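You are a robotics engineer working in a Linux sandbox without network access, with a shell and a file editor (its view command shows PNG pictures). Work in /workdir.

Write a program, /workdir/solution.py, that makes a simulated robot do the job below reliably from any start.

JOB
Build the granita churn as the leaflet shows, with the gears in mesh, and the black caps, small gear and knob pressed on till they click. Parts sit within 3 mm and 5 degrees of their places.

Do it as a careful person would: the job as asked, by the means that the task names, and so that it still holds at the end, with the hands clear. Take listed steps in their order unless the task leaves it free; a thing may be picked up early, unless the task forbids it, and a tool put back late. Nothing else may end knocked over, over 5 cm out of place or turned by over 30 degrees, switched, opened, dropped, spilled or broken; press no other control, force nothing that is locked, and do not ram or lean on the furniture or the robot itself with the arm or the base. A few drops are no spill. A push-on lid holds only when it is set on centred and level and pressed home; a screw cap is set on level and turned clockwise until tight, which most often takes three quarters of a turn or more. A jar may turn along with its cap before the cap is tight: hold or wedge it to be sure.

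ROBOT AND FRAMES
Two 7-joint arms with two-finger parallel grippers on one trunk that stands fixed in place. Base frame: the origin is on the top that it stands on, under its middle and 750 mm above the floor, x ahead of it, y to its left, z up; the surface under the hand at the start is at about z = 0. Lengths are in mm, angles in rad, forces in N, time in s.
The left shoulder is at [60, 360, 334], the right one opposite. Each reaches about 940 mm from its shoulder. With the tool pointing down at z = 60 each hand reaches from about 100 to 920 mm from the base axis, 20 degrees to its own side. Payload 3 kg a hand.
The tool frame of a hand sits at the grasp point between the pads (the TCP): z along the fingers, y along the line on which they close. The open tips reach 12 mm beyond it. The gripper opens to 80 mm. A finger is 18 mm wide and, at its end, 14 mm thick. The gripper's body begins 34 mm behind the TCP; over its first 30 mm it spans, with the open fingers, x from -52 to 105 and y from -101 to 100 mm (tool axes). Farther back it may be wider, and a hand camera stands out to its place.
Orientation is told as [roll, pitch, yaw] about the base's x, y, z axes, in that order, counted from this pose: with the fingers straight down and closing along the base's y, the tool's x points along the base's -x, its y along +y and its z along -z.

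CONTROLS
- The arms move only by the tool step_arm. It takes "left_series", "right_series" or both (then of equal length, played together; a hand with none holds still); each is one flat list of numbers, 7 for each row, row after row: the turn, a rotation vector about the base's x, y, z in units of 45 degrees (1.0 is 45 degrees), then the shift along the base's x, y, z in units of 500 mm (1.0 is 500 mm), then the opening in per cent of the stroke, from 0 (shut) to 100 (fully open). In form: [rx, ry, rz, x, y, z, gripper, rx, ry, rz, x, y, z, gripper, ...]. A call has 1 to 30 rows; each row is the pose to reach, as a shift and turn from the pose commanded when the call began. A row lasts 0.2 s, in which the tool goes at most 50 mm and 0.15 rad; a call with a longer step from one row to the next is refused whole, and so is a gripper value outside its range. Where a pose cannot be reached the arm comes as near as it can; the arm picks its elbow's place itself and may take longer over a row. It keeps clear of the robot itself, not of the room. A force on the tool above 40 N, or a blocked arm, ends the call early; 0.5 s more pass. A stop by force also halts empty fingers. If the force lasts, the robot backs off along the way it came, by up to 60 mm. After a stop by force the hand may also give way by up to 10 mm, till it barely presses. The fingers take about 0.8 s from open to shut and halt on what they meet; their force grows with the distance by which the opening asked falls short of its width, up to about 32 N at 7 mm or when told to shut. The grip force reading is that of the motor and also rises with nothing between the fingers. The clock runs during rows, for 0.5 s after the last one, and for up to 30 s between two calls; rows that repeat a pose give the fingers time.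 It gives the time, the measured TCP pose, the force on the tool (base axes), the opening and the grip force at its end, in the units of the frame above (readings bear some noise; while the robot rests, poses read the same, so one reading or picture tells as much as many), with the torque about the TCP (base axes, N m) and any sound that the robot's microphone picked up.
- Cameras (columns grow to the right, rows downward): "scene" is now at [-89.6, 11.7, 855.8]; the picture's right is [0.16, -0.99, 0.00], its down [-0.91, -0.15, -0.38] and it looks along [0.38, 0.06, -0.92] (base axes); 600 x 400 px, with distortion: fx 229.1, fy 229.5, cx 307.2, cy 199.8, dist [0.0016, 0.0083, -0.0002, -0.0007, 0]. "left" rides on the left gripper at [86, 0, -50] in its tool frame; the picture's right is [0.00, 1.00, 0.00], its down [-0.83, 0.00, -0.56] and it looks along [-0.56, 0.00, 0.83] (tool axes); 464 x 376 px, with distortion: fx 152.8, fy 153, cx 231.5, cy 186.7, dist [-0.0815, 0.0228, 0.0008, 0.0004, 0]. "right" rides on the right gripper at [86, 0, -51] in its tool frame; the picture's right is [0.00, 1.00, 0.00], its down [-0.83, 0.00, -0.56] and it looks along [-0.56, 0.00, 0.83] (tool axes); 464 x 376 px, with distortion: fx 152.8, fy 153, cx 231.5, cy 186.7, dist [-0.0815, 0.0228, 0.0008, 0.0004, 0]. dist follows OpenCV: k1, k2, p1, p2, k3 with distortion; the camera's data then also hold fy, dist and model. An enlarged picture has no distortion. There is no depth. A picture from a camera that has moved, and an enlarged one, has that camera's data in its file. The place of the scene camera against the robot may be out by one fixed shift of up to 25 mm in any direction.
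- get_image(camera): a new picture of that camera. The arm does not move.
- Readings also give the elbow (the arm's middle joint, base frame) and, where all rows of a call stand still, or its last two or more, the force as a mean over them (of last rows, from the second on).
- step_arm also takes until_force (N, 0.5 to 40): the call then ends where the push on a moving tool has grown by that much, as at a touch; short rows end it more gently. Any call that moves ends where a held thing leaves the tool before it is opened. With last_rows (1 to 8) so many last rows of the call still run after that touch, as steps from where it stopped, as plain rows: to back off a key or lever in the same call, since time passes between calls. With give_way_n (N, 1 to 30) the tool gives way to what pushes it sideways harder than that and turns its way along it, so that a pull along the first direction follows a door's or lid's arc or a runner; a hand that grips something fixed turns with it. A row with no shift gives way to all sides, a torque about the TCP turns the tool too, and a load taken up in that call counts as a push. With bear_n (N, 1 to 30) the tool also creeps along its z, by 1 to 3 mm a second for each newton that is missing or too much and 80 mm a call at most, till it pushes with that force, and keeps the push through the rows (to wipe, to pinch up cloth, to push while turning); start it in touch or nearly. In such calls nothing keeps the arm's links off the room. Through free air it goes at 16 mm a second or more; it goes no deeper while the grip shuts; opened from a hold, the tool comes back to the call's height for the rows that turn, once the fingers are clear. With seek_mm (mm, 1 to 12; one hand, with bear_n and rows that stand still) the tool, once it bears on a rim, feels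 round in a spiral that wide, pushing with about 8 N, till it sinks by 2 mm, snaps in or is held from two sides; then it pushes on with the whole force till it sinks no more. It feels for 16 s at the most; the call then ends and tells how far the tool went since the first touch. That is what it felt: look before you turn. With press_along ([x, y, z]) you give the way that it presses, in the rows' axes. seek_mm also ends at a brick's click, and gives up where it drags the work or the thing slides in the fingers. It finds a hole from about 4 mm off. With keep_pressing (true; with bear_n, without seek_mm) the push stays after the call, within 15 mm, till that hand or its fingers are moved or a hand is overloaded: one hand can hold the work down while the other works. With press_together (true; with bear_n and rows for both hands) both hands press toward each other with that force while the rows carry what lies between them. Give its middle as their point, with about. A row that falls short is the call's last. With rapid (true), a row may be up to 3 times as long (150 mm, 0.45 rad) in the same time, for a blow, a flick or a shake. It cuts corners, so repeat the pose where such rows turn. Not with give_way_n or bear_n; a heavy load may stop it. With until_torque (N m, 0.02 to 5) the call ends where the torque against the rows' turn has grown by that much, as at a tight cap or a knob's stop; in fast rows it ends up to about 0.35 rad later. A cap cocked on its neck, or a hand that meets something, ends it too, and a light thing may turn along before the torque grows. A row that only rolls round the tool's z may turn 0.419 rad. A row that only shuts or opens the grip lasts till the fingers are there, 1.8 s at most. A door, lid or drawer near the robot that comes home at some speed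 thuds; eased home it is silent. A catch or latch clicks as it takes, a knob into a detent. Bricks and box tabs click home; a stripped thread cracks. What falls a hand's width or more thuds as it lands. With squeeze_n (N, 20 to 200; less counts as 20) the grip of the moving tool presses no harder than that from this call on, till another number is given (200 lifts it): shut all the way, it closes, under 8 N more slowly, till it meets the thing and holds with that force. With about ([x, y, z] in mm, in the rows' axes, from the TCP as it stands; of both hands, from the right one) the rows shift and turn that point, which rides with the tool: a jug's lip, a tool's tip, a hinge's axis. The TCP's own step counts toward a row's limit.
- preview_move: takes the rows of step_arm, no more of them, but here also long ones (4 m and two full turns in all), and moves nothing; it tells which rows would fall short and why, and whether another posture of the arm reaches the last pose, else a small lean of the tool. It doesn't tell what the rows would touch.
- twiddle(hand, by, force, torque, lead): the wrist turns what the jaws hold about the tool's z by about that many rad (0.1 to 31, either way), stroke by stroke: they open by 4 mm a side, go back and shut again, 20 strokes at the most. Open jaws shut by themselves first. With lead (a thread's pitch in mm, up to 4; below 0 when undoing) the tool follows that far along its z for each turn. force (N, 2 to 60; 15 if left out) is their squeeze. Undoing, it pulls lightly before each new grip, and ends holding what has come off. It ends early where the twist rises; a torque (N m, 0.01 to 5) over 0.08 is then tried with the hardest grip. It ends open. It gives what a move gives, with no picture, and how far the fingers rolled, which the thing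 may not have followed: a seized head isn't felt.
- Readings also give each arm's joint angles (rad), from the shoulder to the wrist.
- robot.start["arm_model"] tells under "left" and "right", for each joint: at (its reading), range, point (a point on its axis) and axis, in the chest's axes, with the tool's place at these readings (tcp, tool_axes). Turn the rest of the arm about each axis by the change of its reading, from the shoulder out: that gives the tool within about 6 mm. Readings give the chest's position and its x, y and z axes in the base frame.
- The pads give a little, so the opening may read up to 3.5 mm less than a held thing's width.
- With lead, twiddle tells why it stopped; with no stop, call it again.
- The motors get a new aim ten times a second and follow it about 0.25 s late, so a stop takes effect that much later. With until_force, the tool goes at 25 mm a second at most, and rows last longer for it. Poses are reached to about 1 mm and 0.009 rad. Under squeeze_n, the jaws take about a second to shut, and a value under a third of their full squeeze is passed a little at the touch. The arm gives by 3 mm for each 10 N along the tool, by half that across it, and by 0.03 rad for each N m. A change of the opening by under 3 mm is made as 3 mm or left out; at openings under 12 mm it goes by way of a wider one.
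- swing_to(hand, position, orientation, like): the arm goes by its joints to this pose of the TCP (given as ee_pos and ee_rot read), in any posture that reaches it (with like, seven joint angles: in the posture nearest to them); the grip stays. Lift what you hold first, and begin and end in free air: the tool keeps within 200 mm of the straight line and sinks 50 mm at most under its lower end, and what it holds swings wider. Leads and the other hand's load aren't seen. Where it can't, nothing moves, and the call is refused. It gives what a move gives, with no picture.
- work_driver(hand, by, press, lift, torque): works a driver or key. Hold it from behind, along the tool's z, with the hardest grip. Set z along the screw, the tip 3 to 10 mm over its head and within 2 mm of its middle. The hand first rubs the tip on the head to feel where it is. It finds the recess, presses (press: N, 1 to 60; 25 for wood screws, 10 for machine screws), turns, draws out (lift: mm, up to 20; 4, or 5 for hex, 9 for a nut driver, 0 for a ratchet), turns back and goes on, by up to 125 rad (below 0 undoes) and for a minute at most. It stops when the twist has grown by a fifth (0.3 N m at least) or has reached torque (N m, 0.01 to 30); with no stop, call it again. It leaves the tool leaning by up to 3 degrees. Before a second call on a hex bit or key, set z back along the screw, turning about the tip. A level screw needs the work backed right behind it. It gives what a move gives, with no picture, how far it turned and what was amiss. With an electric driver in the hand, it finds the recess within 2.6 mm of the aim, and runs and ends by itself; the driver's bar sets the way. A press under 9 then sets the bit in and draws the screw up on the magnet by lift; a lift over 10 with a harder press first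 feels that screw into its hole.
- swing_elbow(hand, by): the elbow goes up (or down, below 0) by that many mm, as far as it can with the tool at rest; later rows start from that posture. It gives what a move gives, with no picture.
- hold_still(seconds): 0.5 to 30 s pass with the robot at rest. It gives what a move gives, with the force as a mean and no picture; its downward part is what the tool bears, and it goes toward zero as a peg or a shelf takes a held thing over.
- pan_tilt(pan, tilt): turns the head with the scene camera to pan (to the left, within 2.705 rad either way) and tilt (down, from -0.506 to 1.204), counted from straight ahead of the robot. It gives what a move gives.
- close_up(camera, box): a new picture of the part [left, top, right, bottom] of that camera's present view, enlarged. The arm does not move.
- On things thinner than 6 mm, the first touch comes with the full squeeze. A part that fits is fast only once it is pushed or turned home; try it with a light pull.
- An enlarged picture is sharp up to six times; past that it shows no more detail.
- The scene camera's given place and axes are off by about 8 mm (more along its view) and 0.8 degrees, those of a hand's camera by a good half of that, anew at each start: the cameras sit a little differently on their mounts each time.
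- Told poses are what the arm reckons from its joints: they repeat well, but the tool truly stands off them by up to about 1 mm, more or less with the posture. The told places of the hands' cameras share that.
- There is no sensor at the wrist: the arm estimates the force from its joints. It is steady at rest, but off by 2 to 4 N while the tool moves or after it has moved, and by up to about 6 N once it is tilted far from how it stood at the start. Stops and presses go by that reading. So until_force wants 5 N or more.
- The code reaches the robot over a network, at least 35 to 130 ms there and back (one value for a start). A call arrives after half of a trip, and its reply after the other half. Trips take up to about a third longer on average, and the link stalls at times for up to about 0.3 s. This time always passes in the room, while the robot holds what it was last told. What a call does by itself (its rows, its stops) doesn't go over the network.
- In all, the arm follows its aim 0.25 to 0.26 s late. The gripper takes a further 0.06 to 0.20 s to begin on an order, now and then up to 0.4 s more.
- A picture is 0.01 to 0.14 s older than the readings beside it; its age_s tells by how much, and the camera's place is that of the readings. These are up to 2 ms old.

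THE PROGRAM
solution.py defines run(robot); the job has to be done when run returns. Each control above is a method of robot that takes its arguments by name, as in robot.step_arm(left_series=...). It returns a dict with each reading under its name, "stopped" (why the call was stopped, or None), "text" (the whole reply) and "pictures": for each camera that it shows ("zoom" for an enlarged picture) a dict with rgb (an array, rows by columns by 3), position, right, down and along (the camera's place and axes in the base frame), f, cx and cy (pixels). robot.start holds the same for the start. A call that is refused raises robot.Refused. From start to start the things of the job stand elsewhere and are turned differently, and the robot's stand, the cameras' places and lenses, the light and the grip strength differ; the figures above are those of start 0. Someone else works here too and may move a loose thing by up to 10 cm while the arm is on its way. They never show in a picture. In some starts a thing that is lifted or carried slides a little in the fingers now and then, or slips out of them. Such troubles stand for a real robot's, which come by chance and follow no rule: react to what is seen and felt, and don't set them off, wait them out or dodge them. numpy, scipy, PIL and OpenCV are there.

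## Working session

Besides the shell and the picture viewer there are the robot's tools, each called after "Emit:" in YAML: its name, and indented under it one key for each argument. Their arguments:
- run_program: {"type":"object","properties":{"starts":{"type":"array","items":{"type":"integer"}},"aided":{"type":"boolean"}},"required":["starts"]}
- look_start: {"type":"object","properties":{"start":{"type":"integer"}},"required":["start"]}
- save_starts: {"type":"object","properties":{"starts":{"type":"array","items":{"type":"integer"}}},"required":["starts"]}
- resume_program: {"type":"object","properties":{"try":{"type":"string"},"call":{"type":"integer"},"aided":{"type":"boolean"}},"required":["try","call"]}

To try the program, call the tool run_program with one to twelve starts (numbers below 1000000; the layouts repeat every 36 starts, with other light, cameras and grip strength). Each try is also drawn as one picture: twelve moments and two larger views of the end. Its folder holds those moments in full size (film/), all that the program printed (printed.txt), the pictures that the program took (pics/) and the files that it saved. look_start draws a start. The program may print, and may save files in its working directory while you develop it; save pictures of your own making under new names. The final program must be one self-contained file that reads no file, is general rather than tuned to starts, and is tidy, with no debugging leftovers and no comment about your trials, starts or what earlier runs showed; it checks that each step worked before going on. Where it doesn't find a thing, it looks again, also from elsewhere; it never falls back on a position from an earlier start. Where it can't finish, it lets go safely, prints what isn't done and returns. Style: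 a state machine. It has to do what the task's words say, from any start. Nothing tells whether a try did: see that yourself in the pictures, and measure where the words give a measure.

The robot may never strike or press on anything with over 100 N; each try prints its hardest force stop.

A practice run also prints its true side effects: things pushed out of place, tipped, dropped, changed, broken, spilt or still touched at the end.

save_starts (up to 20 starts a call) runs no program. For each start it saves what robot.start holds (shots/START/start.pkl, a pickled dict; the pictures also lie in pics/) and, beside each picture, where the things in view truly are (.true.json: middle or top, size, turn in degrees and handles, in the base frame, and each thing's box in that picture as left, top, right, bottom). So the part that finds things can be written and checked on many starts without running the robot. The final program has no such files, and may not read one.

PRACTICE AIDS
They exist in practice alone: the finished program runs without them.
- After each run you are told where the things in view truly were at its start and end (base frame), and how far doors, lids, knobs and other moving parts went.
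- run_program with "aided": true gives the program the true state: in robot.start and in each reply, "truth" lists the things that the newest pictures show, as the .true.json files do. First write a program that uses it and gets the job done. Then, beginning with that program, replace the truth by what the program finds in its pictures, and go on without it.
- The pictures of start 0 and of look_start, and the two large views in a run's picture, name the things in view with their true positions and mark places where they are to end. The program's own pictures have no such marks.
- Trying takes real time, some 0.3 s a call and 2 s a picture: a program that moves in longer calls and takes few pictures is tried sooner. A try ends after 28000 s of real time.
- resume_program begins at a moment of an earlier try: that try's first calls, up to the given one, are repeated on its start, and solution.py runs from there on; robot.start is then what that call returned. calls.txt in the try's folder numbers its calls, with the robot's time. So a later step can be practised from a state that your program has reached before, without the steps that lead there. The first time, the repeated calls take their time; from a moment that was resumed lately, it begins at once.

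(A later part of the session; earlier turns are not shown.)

```bash
cd /workdir && grep -n "STATE choose 12" runs/043_start66/log.txt | head -3; n=$(grep -n "STATE choose 12" runs/043_start66/log.txt | head -1 | cut -d: -f1); sed -n "$((n-14)),$((n+110))p" runs/043_start66/log.txt | sed 's/   */ /g' | cut -c1-210
```

```text
809: 697.2 STATE choose 12 large gear calls 602
841: 737.7 STATE choose 12 knob calls 630
962: 833.4 STATE choose 12 knob calls 706
 689.5 STATE release 11 large gear calls 592
 690.5 step_ l (1, [0.0, 0.0, 0.0], 60) -> [398.6, -80.5, 165.1] F [2.1, -0.4, 1.5] gap 60.2 
 691.7 step_ l (3, [0.0, 0.0, 25.9], 60) -> [398.2, -80.0, 191.2] F [2.8, -0.1, 0.5] gap 60.2 
 692.7 step_ l (2, [1.7, 2.3, 35.0], 60) -> [400.1, -77.6, 226.2] F [-0.3, 0.0, 2.4] gap 60.2 
 692.7 STATE check 11 large gear calls 595
 693.7 step_ l (1, [0.0, 0.0, 0.0], 80) -> [400.0, -77.6, 226.1] F [-0.4, -0.1, 2.4] gap 79.9 
 694.6 swing l -> [399.9, -77.9, 260.4] F [0.3, -0.4, 1.0] gap 79.9 
 694.6 NEW large gear [399.0, -78.0, 164.0] -89.0 0 was [[328, -311, 13]]
 697.2 swing l -> [400.2, -77.6, 260.0] F [1.7, -0.8, 2.1] gap 79.9 
 697.2 edges 297
 697.2 fit sight_stand [ 0.3 0.09 0.06 0. 0. -0.04] 0.99
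 697.2 fit sight_built [0.14 0.13 0.92 0. 0. 0.11] 0.65
 697.2 fit sight_built [-0.08 0.3 -0.18 0. 0. -0.28] 0.64
 697.2 local large gear [ 37.48 0.47 151.92 0. 0. -87.17] merit 1 mine [399.6 -78. 165.7] true [399.0, -78.0, 164.0] yaw -89.0 tilt 0 z [151.0, 177.0]
 697.2 STATE choose 12 large gear calls 602
 697.2 plan knob right cost 14.02 grasp 33 9.7 fetch 11.13 [ 570. -283. 16. 0. -23. 95.] bring 2.59 [239. 40. 16. 0. -23. -0.] cpu 1.7
 697.2 STATE approach 12 knob calls 602
 701.5 swing l -> [495.4, 273.3, 478.1] F [0.3, 0.2, 1.8] gap 79.9 
 703.3 swing l -> [259.2, 489.8, 620.3] F [2.1, 0.2, 0.5] gap 79.9 
 705.8 swing r -> [526.7, -463.7, 389.5] F [1.1, 1.0, 1.4] gap 79.9 
 707.5 swing r -> [569.8, -282.9, 144.9] F [-0.1, 0.6, -1.5] gap 79.9 
 707.5 settle [ 0.73 -0.38 1.75] at [ 569.54 -281.23 -173.21] 0.88
 707.5 STATE grasp 12 knob calls 608
 709.7 step_ r (1, [0.0, 0.0, 0.0], 45) -> [569.9, -283.2, 145.2] F [-0.3, 0.2, -1.6] gap 44.9 
 711.1 step_ r (4, [-0.2, 0.6, -94.5], 45) -> [570.2, -282.2, 50.8] F [2.4, 0.8, 0.5] gap 44.9 
 711.1 settle [ 0.21 -0.05 -0.97] at [ 569.33 -281.21 -174.18] 0.69
 713.0 step_ r (6, [-0.7, -0.3, -30.1], 45) {'until_force': 8.0} -> [569.5, -282.3, 21.0] F [0.7, 1.0, -0.1] gap 44.9 
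 714.0 step_ r (2, [-0.0, -0.2, -5.3], 45) -> [569.5, -282.4, 16.0] F [1.0, 1.6, -1.5] gap 44.9 
 715.0 step_ r (1, [0.0, 0.0, 0.0], 0) -> [569.5, -282.4, 16.0] F [1.0, 1.6, -1.7] gap 32.8 
 715.0 fit fit_load [-0.87 0.09 0.41 0.19 -0.3 -0.04] 0.8
 715.0 STATE carry 12 knob calls 615
 716.3 step_ r (3, [0.0, 0.0, 34.7], 0) -> [569.1, -282.4, 49.8] F [-0.9, 1.6, -1.7] gap 32.8 
 717.7 step_ r (4, [1.3, -0.5, 95.9], 0) -> [570.3, -283.1, 146.3] F [1.4, 0.9, -2.3] gap 32.8 
 717.7 fit fit_load [-0.14 0.05 0.24 -0.16 -0.06 0.02] 0.88
 723.4 swing r -> [505.4, -295.9, 257.3] F [-0.4, 0.7, -0.5] gap 32.8 
 725.3 swing r -> [457.9, -157.9, 243.8] F [-0.7, 1.2, -0.7] gap 32.8 
 727.1 swing r -> [367.7, -21.7, 238.2] F [0.4, 0.3, 0.0] gap 32.8 
 729.2 swing r -> [238.6, 40.2, 145.9] F [0.6, 0.9, 0.2] gap 32.8 
 729.2 STATE set_down 12 knob calls 623
 729.2 fit fit_load [ 0.05 0.06 -0.16 -0.31 0.03 0.04] 0.97
 730.8 step_ r (4, [0.7, -0.3, -94.5], 0) -> [239.0, 39.8, 50.8] F [1.0, 1.5, 1.7] gap 32.8 
 732.6 step_ r (6, [-0.0, -0.0, -30.0], 0) {'until_force': 7.0} -> [239.9, 39.8, 20.8] F [0.0, 1.3, -0.2] gap 32.8 
 734.2 step_ r (5, [-0.0, -0.0, -5.7], 0) {'until_force': 5} -> [239.5, 40.0, 16.1] F [-0.1, 2.0, 1.1] gap 32.8 
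 735.2 step_ r (1, [0.0, 0.0, 0.0], 42) -> [239.5, 40.0, 15.2] F [0.5, 1.2, 1.1] gap 41.9 
 736.4 step_ r (3, [0.0, 0.0, 35.5], 42) -> [239.6, 39.7, 51.6] F [0.4, 0.5, 0.8] gap 41.9 
 737.7 step_ r (4, [-0.9, 0.3, 94.1], 42) -> [238.0, 40.0, 144.4] F [-0.9, 3.2, 1.6] gap 41.9 
 737.7 STATE choose 12 knob calls 630
 737.7 plan knob right cost 2.13 grasp 18 0.4 fetch 0.84 [240. 44. 16. -0. 37. 90.] bring 1.29 [ 390. -72. 185. 0. -51. -146.] cpu 0.1
 737.7 STATE approach 12 knob calls 630
 740.0 swing r -> [269.8, 38.8, 134.0] F [-1.6, 0.8, 0.7] gap 41.9 
 742.1 swing r -> [240.4, 44.4, 146.4] F [-1.5, 2.3, 0.7] gap 41.9 
 743.4 step_ r (1, [0.0, 0.0, 0.0], 80) -> [240.4, 44.5, 146.3] F [-1.6, 2.3, 0.7] gap 79.8 
 743.4 NEW crank knob [241.0, 41.0, 9.0] -88.0 87 was [[570, -281, 9]]
 743.4 settle [ 0.44 -0.04 1.09] at [240.04 40.44 91.09] 0.81
 743.4 STATE grasp 12 knob calls 635
 744.8 step_ r (1, [0.0, 0.0, 0.0], 30) -> [240.4, 44.5, 146.3] F [-1.5, 2.4, 0.7] gap 30.4 
 746.2 step_ r (4, [-0.4, 0.3, -95.1], 30) -> [240.1, 44.8, 51.3] F [-1.9, 0.5, 0.9] gap 30.4 
 746.2 settle [-0.06 0.34 0.34] at [239.71 40.38 91.43] 0.71
 748.2 step_ r (6, [-0.5, -0.1, -30.1], 30) {'until_force': 8.0} -> [239.2, 44.7, 21.1] F [0.2, 1.8, -0.5] gap 30.4 
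 749.1 step_ r (2, [0.4, 0.0, -4.9], 30) -> [239.2, 45.0, 16.2] F [-0.1, 1.8, 1.3] gap 30.4 
 750.1 step_ r (1, [0.0, 0.0, 0.0], 0) -> [239.2, 45.0, 16.1] F [0.0, 1.8, 1.7] gap 17.4 
 750.1 fit fit_load [-0.19 -0.21 0.39 0.42 -0.93 -0.08] 0.73
 750.1 STATE carry 12 knob calls 642
 751.5 step_ r (3, [0.0, 0.0, 35.1], 0) -> [239.3, 44.8, 51.2] F [-1.0, 1.0, 0.6] gap 17.4 
 752.9 step_ r (4, [0.7, -0.5, 95.0], 0) -> [239.8, 43.6, 146.2] F [-1.5, -0.2, 0.7] gap 17.4 
 752.9 fit fit_load [ 0.02 0.08 -0.02 0.27 -0.29 -0.1 ] 0.76
 756.3 swing r -> [305.6, 14.5, 234.7] F [-1.8, 0.7, 0.5] gap 17.4 
 758.7 swing r -> [390.4, -71.6, 244.6] F [-1.0, 2.4, -0.5] gap 17.4 
 758.7 STATE insert 12 knob calls 648
 758.7 HELD off crank knob [-0.9 0.4 -0.2] tilt 3 0
 758.7 fit fit_load [-0.07 0.16 0.16 -0.02 -0.51 -0.04] 0.74
 758.7 edges 32
 758.7 edges 414
 758.7 fit sight_seat [-0.38 -0.89 0. 0. 0. -0.72] 0.52
 760.2 step_ r (2, [-0.3, 0.9, -30.4], 0) -> [389.4, -71.6, 213.2] F [-1.3, 2.8, -0.5] gap 17.4 
 761.0 step_ r (1, [0.7, 0.9, 1.0], 0) -> [390.2, -70.1, 215.1] F [-2.5, 1.6, -0.8] gap 17.4 
 761.8 step_ r (1, [-0.1, -0.6, -0.9], 0) -> [390.0, -70.3, 213.9] F [-2.1, 0.9, -1.6] gap 17.4 
 761.8 fit fit_load [ 0.2 0.09 -0.12 0.12 -0.22 -0.06] 0.8
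 761.8 edges 50
 761.8 edges 326
 761.8 fit sight_seat [-0.53 -0.94 0. 0. 0. -0.06] 0.38
 761.8 TROUBLE the large gear is not where it was
 761.8 STATE recover 12 knob calls 657
 763.2 step_ r (2, [-0.3, -1.6, 30.4], 0) -> [389.3, -72.5, 244.4] F [-1.2, 1.3, -1.6] gap 17.4 
 763.2 STATE seek_stand 12 knob calls 658
 764.4 step_ r (1, [0.0, 0.0, 0.0], 80) -> [389.7, -72.3, 244.8] F [-0.4, 1.3, -1.1] gap 79.9 
 766.2 swing r -> [406.5, -41.5, 380.3] F [0.2, 0.7, -1.4] gap 79.9 
 766.2 NEW crank knob [384.0, -78.0, 181.0] 60.0 0 was [[570, -281, 9], [241, 41, 9]]
 773.6 swing r -> [406.2, -41.2, 379.5] F [-0.1, 1.1, -0.9] gap 79.9 
 779.5 swing r -> [405.8, -41.2, 380.0] F [0.3, 0.7, -0.4] gap 79.9 
 779.5 cand stand [(0.37, 0, [405, -41, 79]), (0.17, 0, [413, 3, 79])]
 779.5 edges 379
 779.5 fit sight_stand [-0. -0.02 -0.05 0. 0. 0.01] 0.98
 779.5 STATE resume 12 knob calls 665
 779.5 STATE route 12 knob calls 665
 779.5 plan knob right cost 2.13 grasp 18 0.4 fetch 0.84 [240. 44. 16. -0. 37. 90.] bring 1.17 [ 389. -72. 185. 1. -49. -161.] cpu 0.1
 779.5 STATE carry 12 knob calls 665
 779.5 fit fit_load [ 0.13 -0.15 0.02 0.09 0.01 0.01] 0.17
 779.5 fit fit_load [ 0.03 0.16 0.03 0.03 -0.2 -0.05] 0.4
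 779.5 fit fit_load [ 0.01 -0.14 0.12 0.1 0.02 0.02] 0.17
 779.5 fit fit_load [ 0.06 -0.1 0. 0.08 -0.01 0.02] 0.07
 779.5 fit fit_load [ 0.1 0. -0.06 -0.03 0.1 0.01] 0.07
 779.5 fit fit_load [-0.15 0.01 -0.13 -0.02 -0. 0. ] 0.09
 783.1 swing r -> [389.5, -71.9, 244.7] F [-1.7, 1.0, -2.0] gap 79.9 
 783.1 STATE insert 12 knob calls 668
 783.1 fit fit_load [ 0.26 -0.2 0.41 0.25 0.12 0. ] 0.12
 783.1 fit fit_load [-0.04 -0.06 -0.08 0.15 -0.16 -0.01] 0.28
 783.1 fit fit_load [-0.1 -0.21 0.01 0.33 -0.12 -0.01] 0.25
 783.1 fit fit_load [-0.03 -0.11 0.05 0.16 -0.01 -0.01] 0.09
 783.1 fit fit_load [ 0.28 -0.1 0.34 0.15 0.16 -0.01] 0.28
 783.1 fit fit_load [ 0.17 -0.08 0.25 0.07 0.07 0. ] 0.41
 783.1 edges 36
 783.1 edges 461
 783.1 fit sight_seat [-0.5 0.23 0. 0. 0. 0.03] 0.56
 784.8 step_ r (2, [0.9, -0.4, -27.0], 80) -> [390.1, -72.7, 217.3] F [0.7, -0.1, -0.4] gap 79.9 
 784.8 fit fit_load [ 0.19 0.01 0.31 0.01 -0. -0. ] 0.16
 784.8 fit fit_load [ 0.11 -0.03 0. 0.16 -0.85 -0.04] 0.34
 784.8 fit fit_load [-0.21 -0. -0.28 -0.01 -0.03 0. ] 0.12
 784.8 fit fit_load [ 0.05 -0.05 0.07 0.1 0. -0.01] 0.1
 784.8 fit fit_load [-0.2 0.23 -0.01 -0.55 -0.13 0.07] 0.23
 784.8 fit fit_load [ 0.15 0.24 0.32 -0.59 -0.08 0.07] 0.25
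 784.8 edges 41
 784.8 edges 449
 784.8 fit sight_seat [-0.72 -0.06 0. 0. 0. 1. ] 0.62
 786.4 step_ r (2, [1.6, 0.2, -20.4], 80) -> [391.7, -72.5, 197.2] F [0.1, 1.6, -1.3] gap 79.9 
```

```bash
cd /workdir && cat dev/mont.py; ls runs/043_start66/dbg | grep -E "^0(697|758|761|783)"; python3 dev/mont.py /tmp/a.png 3 1.0 0 $(ls runs/043_start66/dbg/0697.2*|tail -4|head -2) $(ls runs/043_start66/dbg/07{58.7,61.8}*)
```

```text
import sys, cv2, numpy as np
def mont(out, files, cols=2, scale=1.0, rot=False):
    ims=[cv2.imread(f) if isinstance(f,str) else f for f in files]
    if rot: ims=[i[::-1,::-1] for i in ims]
    ims=[cv2.resize(i,None,fx=scale,fy=scale,interpolation=cv2.INTER_CUBIC if scale>1 else cv2.INTER_AREA) for i in ims]
    h=max(i.shape[0] for i in ims); w=max(i.shape[1] for i in ims)
    rows=(len(ims)+cols-1)//cols
    M=np.zeros((rows*h,cols*w,3),np.uint8)
    for k,i in enumerate(ims):
        r,c=divmod(k,cols); M[r*h:r*h+i.shape[0],c*w:c*w+i.shape[1]]=i
    cv2.imwrite(out,M)
if __name__=='__main__':
    a=sys.argv
    mont(a[1],a[5:],int(a[2]),float(a[3]),int(a[4]))
0697.2_228_check.jpg
0697.2_229_check.jpg
0697.2_230_check.jpg
0697.2_231_check.jpg
0697.2_232_check.jpg
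0697.2_233_check.jpg
0758.7_243_insert.jpg
0758.7_244_insert.jpg
0761.8_245_insert.jpg
0761.8_246_insert.jpg
0783.1_255_insert.jpg
0783.1_256_insert.jpg
0783.1_257_insert.jpg
0783.1_258_insert.jpg
0783.1_259_insert.jpg
0783.1_260_insert.jpg
0783.1_261_insert.jpg
```

View /tmp/a.png

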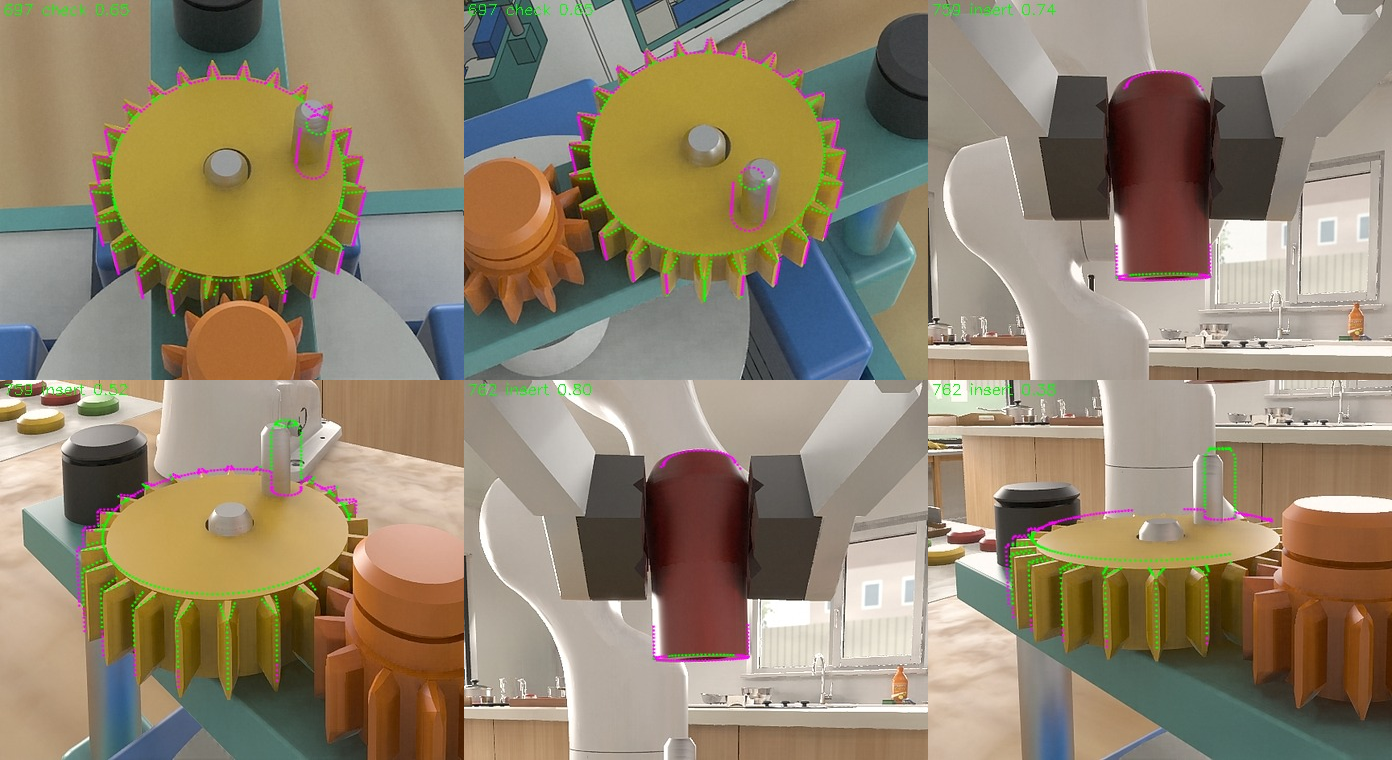

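```bash
cd /workdir && cat src/d_fit.py
```

```text
# ---------------------------------------------------------------- pictures and the edge fitter

def camera_pose(picture):
    pose = np.eye(4)
    axes = np.stack([picture['right'], picture['down'], picture['along']], 1)
    pose[:3, :3] = Rotation.from_matrix(axes).as_matrix()
    pose[:3, 3] = picture['position']
    return pose


def sample(image, pixels):
    """The image's values at (column, row) positions of any array shape."""
    flat = np.asarray(pixels, np.float32).reshape(-1, 2)
    padded = np.zeros((-(-len(flat) // 512) * 512, 2), np.float32)
    padded[:len(flat)] = flat
    values = cv2.remap(image, padded.reshape(-1, 512, 2), None, cv2.INTER_LINEAR,
                       borderMode=cv2.BORDER_REPLICATE)
    return values.reshape((-1,) + image.shape[2:])[:len(flat)].reshape(np.shape(pixels)[:-1] + image.shape[2:])


def tones_of(rgb, floor):
    """Lightness and two colour differences, all as logarithms so that shade hardly alters the colour."""
    red, green, blue = np.moveaxis(np.log(rgb.astype(np.float32) + floor), 2, 0)
    return np.dstack([(red + green + blue) / 3, 1.2 * (red - green), 0.6 * (red + green) - 1.2 * blue])


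def wood_tone(tones, guess=(0.24, 0.5), spread=0.3):
    """The median tone of the pixels whose colour is near the guess; None if there are few."""
    pixels = tones[::4, ::4].reshape(-1, 3)
    for width in (spread, 0.1):
        near = pixels[norm(pixels[:, 1:] - guess) < width]
        if len(near) < 0.04 * len(pixels):
            return None
        tone = np.median(near, 0)
        guess = tone[1:]
    return tone


def window(values, limits, soft):
    return np.clip(np.minimum(values - limits[0], limits[1] - values) / soft + 0.5, 0, 1)


class View:
    """A picture without distortion, with its camera's pose and the (shape, pose) pairs in its way."""

    def __init__(self, picture, pose, blockers=(), wood=None):
        self.rgb, self.f = np.ascontiguousarray(picture['rgb']), picture['f']
        self.centre = np.array([picture['cx'], picture['cy']], float)
        self.pose, self.blockers = pose, list(blockers)
        self.size = np.array(self.rgb.shape[1::-1])
        if picture.get('dist') is not None:
            given = np.array([[self.f, 0, self.centre[0]], [0, picture['fy'], self.centre[1]], [0, 0, 1]])
            self.rgb = cv2.undistort(self.rgb, given, np.asarray(picture['dist'], float), None, self.matrix())
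        self.wood = wood

    def colours(self):
        """Hue and saturation, with the wood as white balance, and lightness against the wood nearby."""
        tones = tones_of(cv2.GaussianBlur(self.rgb.astype(np.float32), (0, 0), 0.8), 8)
        wood = wood_tone(tones) if self.wood is None else wood_tone(tones, self.wood[1:], 0.12)
        if wood is not None:
            self.wood = wood
        elif self.wood is None:
            self.wood = np.array([np.median(tones[..., 0]), 0.24, 0.5])
        light, a, b = np.moveaxis(tones - self.wood.astype(np.float32), 2, 0)
        wooden = (np.hypot(a, b) < 0.12).astype(np.float32)
        nearby = cv2.blur(light * wooden, (61, 61)) / (cv2.blur(wooden, (61, 61)) + 0.03)
        return np.degrees(np.arctan2(b + 0.52, a + 0.26)) % 360, np.hypot(a + 0.26, b + 0.52), light - nearby

    def open(self):
        """Which pixels show the room, and not a blocker or the picture's blank rim."""
        pixels = np.stack(np.meshgrid(*[np.arange(1.5, extent, 4) for extent in self.size]), -1)
        shown = self.shows(origin(self.pose) + 200 * self.rays(pixels.reshape(-1, 2)), 4.0).reshape(pixels.shape[:2])
        shown = np.kron(shown, np.ones((4, 4), bool))[:self.size[1], :self.size[0]]
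        return shown & ndimage.binary_erosion(self.rgb.any(2), iterations=2)

    def likeness(self, paint):
        """0 to 1 for each pixel: how much it looks like the paint."""
        shares = [window(*each) for each in zip(self.colours, paint, (8, 0.14, 0.25))]
        return np.prod(shares, 0).astype(np.float32)

    def matrix(self):
        return np.array([[self.f, 0, self.centre[0]], [0, self.f, self.centre[1]], [0, 0, 1]])

    def project(self, points):
        local = (np.asarray(points, float) - self.pose[:3, 3]) @ self.pose[:3, :3]
        return self.centre + self.f * local[..., :2] / np.maximum(local[..., 2:], 1.0)

    def contains(self, pixels, border=3):
        return ((pixels >= border) & (pixels <= self.size - 1 - border)).all(-1)

    def rays(self, pixels):
        flat = (np.asarray(pixels, float) - self.centre) / self.f
        return np.concatenate([flat, np.ones_like(flat[..., :1])], -1) @ self.pose[:3, :3].T

    def on_level(self, pixels, z):
        """Where the pixels' rays meet the level z."""
        rays = self.rays(pixels)
        return origin(self.pose) + rays * (z - self.pose[2, 3]) / np.minimum(rays[..., 2:], -1e-3)

    def pixel_size(self, point):
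        return max((point - origin(self.pose)) @ self.pose[:3, 2], 20.0) / self.f

    @functools.lru_cache(maxsize=20)
    def blurred(self, sigma):
        """The picture's tones, blurred."""
        return cv2.GaussianBlur(tones_of(self.rgb, 20), (0, 0), sigma)

    def shows(self, points, margin=1.5):
        """Which points (base frame) lie in the picture with no blocker before them."""
        shown = self.contains(self.project(points))
        for shape, pose in self.blockers:
            back = inverse(pose)
            shown[shown] = ~shape.hides(carry(back, points[shown]), carry(back, origin(self.pose)), margin)
        return shown


def edge_normals(shape, pose, view, points, directions):
    """The edges' normals in the picture, and the change of tone to be expected along each."""
    pixels = view.project(carry(pose, points))
    normals = unit(view.project(carry(pose, points + 0.1 * directions)) - pixels)[:, ::-1] * (1, -1)
    if shape.paint.tint is None:
        return normals, np.zeros((len(points), 3))
    back, step = inverse(pose), np.clip(0.7 / view.pixel_size(origin(pose)), 1, 4) * normals
    sides = carry(back, origin(view.pose) + view.rays(np.vstack([pixels + step, pixels - step])))
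    ahead, behind = shape.shows_paint(sides, carry(back, origin(view.pose))).reshape(2, -1).astype(float)
    return normals, np.outer(ahead - behind, unit(np.array(shape.paint.tint, float)))


def visible_edges(shape, pose, view, spacing=5.0):
    """The shape's edge points (own frame) that the view should show, with what edge_normals() tells."""
    eye = carry(inverse(pose), origin(view.pose))
    points, directions = shape.edges(eye, spacing * view.pixel_size(origin(pose)))
    keep = view.shows(carry(pose, points))
    keep[keep] = ~shape.hides(points[keep], eye)
    if not keep.any():
        return points[keep], np.zeros((0, 2)), np.zeros((0, 3))
    return (points[keep], *edge_normals(shape, pose, view, points[keep], directions[keep]))


def edge_count(shape, pose, views):
    return sum(len(visible_edges(shape, pose, view)[0]) for view in views)


def edge_strength(change, expected):
    """0 to 1: how much a change of tone looks like an edge; one of the wrong sense counts little."""
    size = norm(change)
    sense = (change * expected).sum(-1) / np.maximum(size, 1e-6)
    return size / (size + 0.05) * np.clip(0.8 + 2 * sense, 0.1, 1)


def nearest_edges(view, pixels, normals, expected, reach):
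    """For each pixel, the offset along its normal to the likeliest edge, and that edge's strength."""
    blur = round(max(0.7, reach / 6), 1)
    offsets = np.arange(-reach - blur, reach + 1.2 * blur, blur / 2)
    lines = pixels[:, None] + offsets[:, None] * normals[:, None]
    along = normals[:, None, ::-1] * (1, -1)
    profile = np.mean([sample(view.blurred(blur), lines + side * along) for side in (-1.5, 0, 1.5)], 0)
    change = profile[:, 2:] - profile[:, :-2]
    slope = norm(change)
    before, here, after = slope[:, :-2], slope[:, 1:-1], slope[:, 2:]
    places = offsets[2:-2] + blur / 4 * (after - before) / np.maximum(2 * here - before - after, 1e-9)
    peaks = (here > before) & (here >= after) & (here > 0.01)
    strength = peaks * edge_strength(change[:, 1:-1], expected[:, None])
    best = (strength * np.exp(-np.minimum((1.5 * places / reach) ** 2, 20))).argmax(1)
    rows = np.arange(len(pixels))
    return places[rows, best] * (strength[rows, best] > 0), strength[rows, best]


def best_step(shape, pose, views, steps, blur):
    """The pose after the one of `steps` (as for nudged) that lays its edges best on the views'."""
    steps = np.asarray(steps, float)
    turns = Rotation.from_rotvec(steps[:, 3:]).as_matrix()
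    score = np.zeros(len(steps))
    for view in views:
        points, normals, expected = visible_edges(shape, pose, view, 4.0)
        every = slice(None, None, len(points) // 160 + 1)
        points, normals, expected = points[every], normals[every], expected[every]
        if len(points):
            pixels = view.project(carry(pose, points @ turns.transpose(0, 2, 1) + steps[:, None, :3]))
            image = view.blurred(round(blur, 1))
            change = sample(image, pixels + normals * blur / 2) - sample(image, pixels - normals * blur / 2)
            score += (edge_strength(change, expected) * view.contains(pixels)).mean(1)
    return nudged(pose, steps[score.argmax()])


def search(shape, pose, views, span, pitch=3.0):
    """Tries all poses within `span` (as for nudged) of the given one, about `pitch` pixels apart."""
    size = np.mean([view.pixel_size(origin(pose)) for view in views])
    extent = norm(shape.edges(Z * 1e3, 10.0)[0][:, :2]).max()
    scale = np.r_[np.ones(3), np.full(3, extent)] / size
    while np.prod(2 * np.ceil(span * scale / pitch) + 1) > 4000:
        pitch *= 1.15
    axes = [np.linspace(-out, out, 2 * int(np.ceil(out * each / pitch)) + 1) for out, each in zip(span, scale)]
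    pose = best_step(shape, pose, views, list(itertools.product(*axes)), 0.6 * pitch)
    return search(shape, pose, views, (np.asarray(span) > 0) * pitch / scale) if pitch > 4.5 else pose


def pixel_slopes(view, pose, points, normals):
    """How far each edge point moves along its normal for a small nudge of the shape, and of the camera."""
    to_camera = inverse(view.pose) @ pose
    local = carry(to_camera, points)
    pull = view.f / local[:, 2:] * np.c_[normals, -(normals * local[:, :2]).sum(1) / local[:, 2]]
    own = pull @ to_camera[:3, :3]
    return np.hstack([own, np.cross(points, own), -pull, -np.cross(local, pull)])


def fit(shape, pose, views, freedom, reaches=(8, 5, 3, 2, 2), camera_freedom=np.zeros(6)):
    """Refines a pose on the views' edges; `freedom` is how far it may be out, as for nudged().

    With `camera_freedom` the views' own poses are refined too, all by the same nudge.
    Returns the pose and the share of the shape's edges that the pictures bear out.
    """
    freedom = np.r_[freedom, camera_freedom].astype(float)
    free = np.flatnonzero(freedom)
    total, support = np.zeros(12), 0.0
    for reach in reaches:
        rows, misses, weights = [], [], []
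        for view in views:
            points, normals, expected = visible_edges(shape, pose, view)
            if len(points):
                offsets, strength = nearest_edges(view, view.project(carry(pose, points)), normals, expected, reach)
                rows.append(pixel_slopes(view, pose, points, normals)[:, free])
                misses.append(offsets)
                weights.append(strength)
        if sum(map(len, misses)) < 12:
            return pose, 0.0
        rows, misses, weights = np.vstack(rows), np.concatenate(misses), np.concatenate(weights)
        prior = 4.0 / freedom[free] ** 2
        step = np.zeros(len(free))
        for width in reach * np.array([0.6, 0.4, 0.3, 0.25, 0.25]):
            trust = weights / (1 + ((misses - rows @ step) / width) ** 2) ** 2
            step = np.linalg.solve(rows.T * trust @ rows + np.diag(prior),
                                   rows.T * trust @ misses - prior * total[free])
        support = np.mean((weights > 0.2) & (np.abs(misses - rows @ step) < 1.2))
        change = np.zeros(12)
        change[free] = step
        pose, total = nudged(pose, change[:6]), total + change
        for view in views:
            view.pose = nudged(view.pose, change[6:])
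    return pose, float(support)


def fit_camera(shape, pose, views):
    """Corrects the poses of one camera's views of a shape that stands on the bench; returns what fit() does.

    Each view alone shows the shape somewhere else, which gives a first guess at the camera's offset.
    """
    fits = [fit(shape, search(shape, pose, [view], (24, 24, 0, 0, 0, 0.05)), [view], (6, 6, 12, 0, 0, 0.05),
                (12, 8, 5, 3, 2)) for view in views]
    weights = np.repeat([support ** 2 for _, support in fits], 3)
    rows = np.vstack([np.c_[X, Y, -view.pose[:3, :3]] for view in views])
    misses = np.concatenate([origin(each) - origin(pose) for each, _ in fits])
    guess = np.linalg.solve(rows.T * weights @ rows + 0.02 * np.eye(5), rows.T * weights @ misses)
    for view in views:
        view.pose = view.pose @ shift(*guess[2:])
    pose = standing(*origin(pose)[:2] + guess[:2], 0, yaw_of(max(fits, key=lambda each: each[1])[0]))
    return fit(shape, pose, views, (8, 8, 1, 0, 0, 0.05), (10, 7, 5, 3, 2, 2), (8, 8, 8, 0.02, 0.02, 0.02))


def evidence(shape, pose, view):
    """How far a view bears a pose out: by the edges, by the paint, and how much of the shape it shows."""
    points, normals, expected = visible_edges(shape, pose, view)
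    if len(points) < 8:
        return 0.0, 0.0, 0.0
    offsets, strength = nearest_edges(view, view.project(carry(pose, points)), normals, expected, 3)
    support = np.mean((strength > 0.2) * np.clip(2 - np.abs(offsets) / 0.9, 0, 1))
    outline = view.project(carry(pose, shape.skin))
    low, high = outline.min(0), outline.max(0)
    pitch = (high - low).max() / 22
    pixels = np.stack(np.meshgrid(*[np.arange(a - 3 * pitch, b + 3 * pitch, pitch) for a, b in zip(low, high)]), -1)
    back, eye = inverse(pose), origin(view.pose)
    depth = view.pixel_size(carry(pose, shape.skin.mean(0))) * view.f
    sights = (eye + view.rays(pixels) * depth).reshape(-1, 3)
    inside = shape.shows_paint(carry(back, sights), carry(back, eye)).reshape(pixels.shape[:2])
    around = ndimage.binary_dilation(inside, iterations=3) & ~ndimage.binary_dilation(inside)
    shown = view.shows(sights).reshape(inside.shape)
    like = sample(view.likeness(shape.paint), pixels)
    inner, outer = [like[mask & shown].sum() / max((mask & shown).sum(), 1) for mask in (inside, around)]
    return float(support), float(inner - 0.7 * outer), (inside & shown).sum() / max(inside.sum(), 1)
```

```bash
cd /workdir && n=$(grep -n "TROUBLE" runs/043_start68/log.txt | head -1 | cut -d: -f1); sed -n "$((n-14)),\$p" runs/043_start68/log.txt | grep -v fit_load | sed 's/   */ /g' | cut -c1-230 | head -70; ls runs/043_start68/pics | tail -5; ls runs/043_start68/pics | wc -l
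```

```text
 728.0 step_ l (5, [-0.1, -0.9, -29.9], 30) {'until_force': 8.0} -> [218.9, -179.3, 22.0] F [-3.3, 1.1, 0.5] gap 29.4 
 729.0 step_ l (2, [0.3, 0.1, -5.8], 30) -> [219.1, -178.7, 16.1] F [-2.8, 1.2, 0.8] gap 29.4 
 730.2 step_ l (1, [0.0, 0.0, 0.0], 0) -> [219.1, -178.7, 16.1] F [-2.9, 1.2, 0.0] gap 17.7 
 730.2 STATE carry 12 knob calls 607
 731.6 step_ l (3, [0.0, 0.0, 35.1], 0) -> [219.3, -178.7, 51.1] F [-1.7, 0.9, -0.5] gap 17.7 
 733.0 step_ l (4, [-0.4, -1.0, 95.1], 0) -> [219.3, -180.2, 146.0] F [-2.4, 0.0, -0.6] gap 17.7 
 739.1 swing l -> [390.4, -21.8, 242.9] F [-3.3, 0.7, 0.1] gap 17.7 
 739.1 STATE insert 12 knob calls 612
 739.1 edges 31
 739.1 edges 510
 739.1 fit sight_seat [ 0.47 -0.46 0. 0. 0. -0.1 ] 0.38
 739.1 TROUBLE the large gear is not where it was
 739.1 STATE recover 12 knob calls 615
 739.1 STATE seek_stand 12 knob calls 615
 741.1 step_ l (1, [0.0, 0.0, 0.0], 80) -> [390.5, -21.7, 242.8] F [-3.1, 0.1, 0.5] gap 80.0 
 743.3 swing l -> [395.3, 20.0, 379.9] F [-1.0, -0.5, 0.4] gap 80.0 
 743.3 NEW crank knob [385.0, -16.0, 181.0] -18.0 0 was [[216, -179, 9]]
 745.8 swing l -> [395.5, 19.6, 379.5] F [-1.4, 0.7, 1.6] gap 80.0 
 751.7 swing l -> [395.0, 19.9, 379.5] F [-1.5, 0.9, 2.0] gap 80.0 
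 751.7 cand stand [(0.34, 0, [395, 19, 98]), (0.14, 0, [387, 91, 95])]
 751.7 edges 381
 751.7 fit sight_stand [-0.04 0.02 -0.06 0. 0. -0.01] 0.95
 751.7 STATE resume 12 knob calls 622
 751.7 STATE route 12 knob calls 622
 751.7 plan knob left cost 1.89 grasp 18 0.4 fetch 0.63 [ 219. -180. 16. -0. 37. -16.] bring 1.26 [390. -22. 184. 1. -50. 143.] cpu 0.0
 751.7 STATE carry 12 knob calls 622
 760.3 swing l -> [390.1, -22.4, 242.8] F [-2.6, 1.6, 1.3] gap 80.0 
 760.3 STATE insert 12 knob calls 625
 760.3 edges 30
 760.3 edges 506
 760.3 fit sight_seat [ 0.14 -0.06 0. 0. 0. 0.63] 0.44
 762.2 step_ l (2, [0.2, 0.2, -30.8], 80) -> [390.5, -21.9, 211.9] F [-2.4, -0.4, 0.6] gap 80.0 
 762.2 edges 49
 762.2 edges 440
 762.2 fit sight_seat [ 0.34 -0.08 0. 0. 0. 0.44] 0.59
 763.8 step_ l (1, [-0.8, -0.5, -0.5], 80) -> [390.2, -22.8, 212.2] F [-2.4, 0.5, 1.2] gap 80.0 
 764.6 step_ l (1, [-0.5, 0.4, -0.8], 80) -> [389.2, -22.5, 210.8] F [-3.3, -0.1, 0.6] gap 80.0 
 764.6 STATE lower 12 knob calls 634
 766.8 step_ l (8, [-0.0, -0.0, -12.0], 80) {'until_force': 7.0} -> [389.2, -21.8, 198.5] F [-2.9, 0.2, 0.6] gap 80.0 
 766.8 STATE press 12 knob calls 635
 769.6 step_ l (11, [-0.0, -0.0, -13.0], 80) {'until_force': 16} -> [389.4, -21.5, 185.2] F [-2.1, 0.0, -0.1] gap 80.0 
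 772.5 step_ l (11, [-0.0, -0.0, -12.2], 80) {'until_force': 23} -> [390.2, -22.0, 175.1] F [-1.4, -0.2, 3.0] gap 80.0 
 772.5 STATE release 12 knob calls 637
 773.7 step_ l (1, [0.0, 0.0, 0.0], 27) -> [393.4, -17.5, 175.1] F [4.9, 11.7, 5.6] gap 43.1 
 774.6 step_ l (4, [0.0, 0.0, 44.3], 27) -> [389.3, -21.6, 196.1] F [-3.3, 0.4, 1.1] gap 26.7 stopped in row 3 (left hand): the held thing left the tool 
 774.6 TROUBLE the left hand was stopped on its way
 774.6 STATE recover 12 knob calls 639
 775.4 step_ l (1, [0.0, 0.0, 0.0], 27) -> [389.3, -21.5, 196.0] F [-3.8, 0.4, 0.9] gap 26.7 
 776.4 step_ l (2, [0.0, 0.0, 23.4], 27) -> [389.2, -21.9, 219.5] F [-2.9, 1.1, -0.4] gap 26.7 
 777.2 step_ l (1, [1.2, -0.1, 23.5], 27) -> [390.0, -21.6, 243.6] F [-3.2, 1.1, 0.0] gap 26.7 
 777.2 STATE resume 12 knob calls 642
 777.2 STATE check 12 knob calls 642
 778.5 step_ l (1, [0.0, 0.0, 0.0], 80) -> [389.9, -21.5, 243.1] F [-3.3, 1.2, 0.0] gap 79.7 
 780.0 swing l -> [391.7, -25.4, 240.9] F [-2.2, 1.1, 0.3] gap 79.7 
 781.5 swing l -> [384.5, -18.2, 260.0] F [-0.5, 0.0, 0.4] gap 79.7 
 781.5 NEW crank knob [386.0, -20.0, 181.0] 14.0 0 was [[216, -179, 9], [385, -16, 181]]
 784.2 swing l -> [384.5, -18.2, 259.6] F [-1.7, 0.7, 1.4] gap 79.7 
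 784.2 edges 316
 784.2 fit sight_stand [-0.14 -0.07 -0.11 0. 0. 0.04] 0.97
 784.2 fit sight_built [-0.42 0.26 -0.54 0. 0. 0. ] 0.37
 784.2 fit sight_built [-0.05 0.11 -0.43 0. 0. 0. ] 0.81
 784.2 local knob [ 37.4 -14.76 164.87 0. 0. -135. ] merit 1 mine [385.4 -19.7 181.2] true [386.0, -20.0, 181.0] yaw 14.0 tilt 0 z [165.0, 198.0]
 784.2 STATE push_home 12 knob calls 650
 786.8 swing l -> [385.5, -19.5, 279.8] F [-1.0, -0.5, 0.7] gap 79.7 
 788.3 step_ l (1, [0.0, 0.0, 0.0], 0) -> [385.5, -19.5, 279.6] F [-0.8, -0.3, 0.9] gap 0.0 
 790.3 step_ l (7, [0.1, -0.2, -65.2], 0) -> [385.9, -19.6, 214.3] F [-1.0, 1.6, 0.4] gap 0.0 
 794.5 step_ l (20, [-0.0, -0.0, -24.0], 0) {'until_force': 30} -> [386.0, -20.7, 208.4] F [-0.7, 1.2, 2.9] gap 0.0 stopped in row 18 (left hand): TOUCH {'heard': 'snap'}
 795.7 step_ l (3, [0.0, 0.0, 36.0], 0) -> [385.7, -19.2, 243.6] F [-1.5, 0.3, 0.2] gap 0.0 
 796.8 step_ l (2, [-0.1, -0.5, 35.8], 0) -> [385.6, -20.2, 280.0] F [-2.7, 0.1, 0.4] gap 0.0 
 796.8 STATE check 12 knob calls 657
710_zoom.png
713_zoom.json
713_zoom.png
714_zoom.json
714_zoom.png
442
```

```bash
cd /workdir && n=$(grep -n "TROUBLE" runs/043_start139/log.txt | head -1 | cut -d: -f1); sed -n "$((n-22)),\$p" runs/043_start139/log.txt | grep -v "fit_load" | sed 's/   */ /g' | cut -c1-260 | awk '!/swing/ || /stopped/ || NR<70' | head -110
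```

```text
 584.6 step_ r (3, [0.0, 0.0, 34.0], 28) -> [197.0, -446.3, 53.7] F [0.2, -2.4, 2.2] gap 28.5 
 585.9 step_ r (4, [1.3, 0.8, 95.5], 28) -> [198.8, -445.6, 149.5] F [0.8, -3.3, 2.9] gap 28.5 
 585.9 STATE choose 9 cap calls 466
 585.9 plan cap right cost 5.41 grasp 19 2.2 fetch 4.03 [ 190. -442. 17. 0. 46. -65.] bring 1.38 [ 321. -239. 17. 0. 46. 55.] cpu 11.5
 585.9 STATE approach 9 cap calls 466
 598.9 swing r -> [249.5, -480.3, 147.0] F [-0.9, -2.7, 3.4] gap 28.5 
 600.0 step_ r (1, [0.0, 0.0, 0.0], 80) -> [249.9, -480.2, 146.7] F [-0.8, -2.4, 3.3] gap 79.5 
 600.0 NEW locking cap [190.0, -440.0, 9.0] -149.0 0 was [[153, -421, 9], [460, -675, 9], [428, -488, 159]]
 600.0 settle [-0.43 0.9 0. ] at [ 190.02 -440.01 -60. ] 0.79
 600.0 STATE grasp 9 cap calls 470
 601.3 step_ r (1, [0.0, 0.0, 0.0], 31) -> [249.8, -480.2, 146.6] F [-0.8, -2.3, 3.3] gap 31.2 
 602.7 step_ r (4, [-59.0, 38.5, -94.8], 31) -> [190.3, -441.5, 52.4] F [-0.8, -3.8, 4.5] gap 31.2 
 602.7 settle [ 0.15 -0.09 0. ] at [ 190.02 -440.19 -60. ] 0.85
 604.6 step_ r (6, [0.5, -0.3, -30.6], 31) {'until_force': 8.0} -> [191.6, -441.9, 21.8] F [0.5, -4.4, 4.3] gap 31.2 
 605.5 step_ r (2, [-0.8, 0.1, -5.0], 31) -> [190.1, -441.4, 16.2] F [1.1, -4.2, 4.3] gap 31.2 
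 606.5 step_ r (1, [0.0, 0.0, 0.0], 0) -> [190.2, -441.5, 16.2] F [0.7, -4.0, 4.1] gap 18.9 
 606.5 STATE carry 9 cap calls 477
 607.7 step_ r (3, [0.0, 0.0, 35.6], 0) -> [189.8, -441.0, 52.1] F [1.0, -3.5, 2.6] gap 18.9 
 609.4 step_ r (5, [59.6, -39.0, 94.7], 0) -> [249.8, -481.2, 147.4] F [-0.2, -2.7, 3.9] gap 18.9 
 612.3 swing r -> [322.3, -309.5, 209.5] F [0.8, -0.6, 1.7] gap 0.0 stopped (right hand): the held thing left the tool {'heard': 'thud'}
 612.3 TROUBLE the right hand has lost its load
 612.3 STATE recover 9 cap calls 481
 613.5 step_ r (1, [0.0, 0.0, 0.0], 28) -> [322.3, -309.6, 209.5] F [0.7, -0.5, 1.7] gap 27.9 
 613.5 STATE resume 9 cap calls 482
 613.5 STATE seek 9 cap calls 482
 614.8 step_ r (1, [0.0, 0.0, 0.0], 80) -> [322.3, -309.6, 209.4] F [0.7, -0.6, 1.7] gap 79.8 
 617.0 swing r -> [322.6, -313.7, 300.3] F [-0.2, -1.7, -0.2] gap 79.8 
 617.0 NEW locking cap [341.0, -322.0, 9.0] -28.0 180 was [[153, -421, 9], [460, -675, 9], [428, -488, 159], [190, -440, 9]]
 619.4 swing r -> [322.6, -313.4, 300.0] F [-0.1, -1.1, 0.0] gap 79.8 
 623.4 swing r -> [322.9, -313.7, 300.4] F [1.3, -1.4, 0.1] gap 79.8 
 623.4 cand cap [(0.69, 2, [342, -322, 0]), (0.62, 1, [558, -618, 72]), (0.58, 0, [342, -322, 0]), (0.55, 1, [342, -323, -88]), (0.48, 0, [659, -265, 0]), (0.46, 2, [554, -624, 0]), (0.4, 1, [655, -265, -176])]
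 623.4 STATE inspect 9 cap calls 489
 626.2 swing r -> [343.1, -298.9, 237.3] F [0.1, -3.0, 0.7] gap 79.8 
 628.1 swing r -> [342.3, -322.7, 148.2] F [0.0, -1.2, 0.1] gap 79.8 
 631.8 swing r -> [291.6, -215.1, 139.6] F [-0.6, -1.3, 0.9] gap 79.8 
 633.0 swing r -> [342.7, -322.9, 147.9] F [0.0, -0.9, 0.3] gap 79.8 
 636.1 swing r -> [254.0, -239.1, 203.2] F [-0.2, 0.0, -1.0] gap 79.8 
 642.4 swing r -> [342.1, -322.7, 147.9] F [0.0, -0.9, 1.1] gap 79.8 
 642.4 identify cap 3 0.58 (2, array([ 341.66, -322.21, 0. , 0. , 0. , 0. ]))
 642.4 STATE inspect 9 cap calls 498
 646.5 swing r -> [528.4, -380.5, 451.4] F [0.5, -2.8, 1.4] gap 79.8 
 648.6 swing r -> [559.0, -619.4, 150.1] F [0.4, -0.1, 1.0] gap 79.8 
 651.2 swing r -> [549.5, -729.0, 186.7] F [-0.8, -1.5, 1.9] gap 79.8 
 656.1 swing r -> [519.4, -516.9, 186.6] F [-0.7, -0.8, 0.0] gap 79.8 
 656.1 identify cap 3 0.0 None
 656.1 STATE inspect 9 cap calls 505
 656.1 STATE seek 9 cap calls 505
 659.5 swing r -> [404.3, -516.2, 319.2] F [-0.2, -1.3, 0.1] gap 79.8 
 662.7 swing r -> [288.0, -489.9, 336.8] F [-0.4, -2.0, -0.7] gap 79.8 
 664.4 swing r -> [352.7, -292.6, 373.8] F [-0.4, -1.6, 0.2] gap 79.8 
 666.6 swing r -> [304.5, -523.1, 375.5] F [0.8, -2.0, 0.5] gap 79.8 
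 668.9 swing r -> [109.0, -645.3, 373.7] F [0.4, -2.2, -0.9] gap 79.8 
 668.9 cand cap [(0.65, 2, [342, -323, 0]), (0.48, 0, [343, -321, 0]), (0.47, 1, [343, -322, -112]), (0.37, 1, [344, -314, 73]), (0.28, 0, [354, -311, 0]), (0.27, 0, [340, -330, 0]), (0.19, 2, [456, -379, 0])]
 668.9 STATE inspect 9 cap calls 513
 668.9 STATE seek 9 cap calls 513
 672.2 swing r -> [241.0, -921.2, 400.0] F [-0.2, -1.2, 0.8] gap 79.8 
 674.2 swing r -> [419.8, -812.3, 399.3] F [0.3, -1.7, 1.4] gap 79.8 
 676.7 swing r -> [239.9, -700.9, 399.6] F [-0.3, -2.2, 1.0] gap 79.8 
 679.0 swing r -> [418.4, -592.5, 400.0] F [-0.9, -1.8, 0.4] gap 79.8 
 681.7 swing r -> [240.2, -481.4, 400.0] F [0.2, -2.2, 0.0] gap 79.8 
 683.5 swing r -> [420.7, -371.4, 400.0] F [-0.8, -0.8, 0.5] gap 79.8 
 685.3 swing r -> [240.0, -261.9, 400.0] F [1.0, -2.1, 0.5] gap 79.8 
 687.5 swing r -> [420.6, -151.4, 399.6] F [0.0, -1.8, 0.2] gap 79.8 
 689.0 swing r -> [190.0, -91.5, 400.1] F [0.6, -1.3, 1.3] gap 79.8 
 691.1 swing r -> [358.9, -293.2, 505.1] F [-0.4, -1.7, 0.2] gap 79.8 
 693.1 swing r -> [280.3, -560.3, 600.1] F [-0.2, -1.2, 0.9] gap 79.8 
 695.7 swing l -> [331.2, 272.4, 515.9] F [0.0, -0.5, 0.4] gap 79.8 
 697.5 swing l -> [189.6, 88.3, 399.7] F [0.4, -0.8, 1.4] gap 79.8 
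 699.4 swing l -> [420.4, 69.3, 399.9] F [1.0, -0.3, 0.4] gap 79.8 
 702.7 cand cap [(0.72, 2, [342, -322, 0]), (0.66, 0, [342, -322, 0]), (0.62, 1, [342, -323, -100]), (0.43, 1, [399, 551, 59]), (0.4, 1, [274, -945, -146]), (0.36, 2, [272, -945, 0]), (0.36, 2, [-13, 32, 0])]
 702.7 STATE inspect 9 cap calls 542
 712.3 identify cap 3 0.0 None
 712.3 STATE inspect 9 cap calls 548
 726.1 identify cap 3 0.0 None
 726.1 STATE inspect 9 cap calls 557
 726.1 STATE seek 9 cap calls 557
 760.7 cand cap [(0.71, 1, [342, -322, 78]), (0.65, 1, [758, -505, -94]), (0.62, 2, [342, -322, 0]), (0.61, 0, [758, -504, 0]), (0.6, 0, [342, -322, 0]), (0.59, 2, [761, -502, 0]), (0.47, 1, [55, 9, 179])]
 760.7 STATE inspect 9 cap calls 586
 767.2 identify cap 1 0.0 None
 767.2 STATE inspect 9 cap calls 590
 786.3 identify cap 3 0.0 None
 786.3 STATE inspect 9 cap calls 598
 786.3 STATE seek 9 cap calls 598
 824.9 cand cap [(0.67, 1, [344, -323, 58]), (0.6, 2, [342, -322, 0]), (0.58, 0, [343, -322, 0]), (0.51, 1, [341, 642, -93]), (0.45, 1, [403, 410, 180]), (0.43, 0, [342, 646, 0]), (0.42, 1, [5, 11, 74])]
 824.9 STATE inspect 9 cap calls 630
 837.6 identify cap 3 0.17 (1, array([347.96, 647.72, 0. , 0. , 0. , 145.43]))
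 837.6 STATE inspect 9 cap calls 638
 840.2 swing l -> [403.3, 421.5, 152.3] F [-0.8, 8.7, -2.3] gap 79.8 stopped (left hand): the force on the tool passed its limit at 40 N (the readings are from after the stop) {'stops so far': '1, the hardest at 40 N'}
 840.2 TROUBLE the left arm was stopped on its way: stopped (left hand): the force on the tool passed its limit at 40 N (the readings are from after the stop); the commanded pose is now the measured one
 840.2 STATE give_up 9 cap calls 639
 841.3 step_ r (1, [0.0, 0.0, 0.0], 28) -> [279.2, -560.3, 600.1] F [0.0, -1.8, 0.8] gap 28.2 {'stops so far': '1, the hardest at 40 N'}
```

```bash
cd /workdir && ls runs/043_start139/film | head -20; python3 dev/mont.py /tmp/a.png 3 1.0 0 $(ls runs/043_start139/dbg/0642.4*) runs/043_start139/pics/$(ls runs/043_start139/pics | grep png | tail -1) runs/043_start139/pics/$(ls runs/043_start139/pics | grep png | tail -2|head -1); python3 -c "
import cv2,numpy as np
a=cv2.imread('/tmp/a.png');c=cv2.imread('/workdir/runs/043_start139/cloud.png');print(c.shape);c=cv2.resize(c,(464,int(464*c.shape[0]/c.shape[1])));a[376:376+min(376,c.shape[0]),928:]=c[:376];cv2.imwrite('/tmp/a.png',a)"
```

```text
00_0s.png
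01_25s.png
02_62s.png
03_108s.png
04_156s.png
05_196s.png
06_275s.png
07_342s.png
08_474s.png
09_585s.png
10_766s.png
11_846s.png
(420, 900, 3)
```

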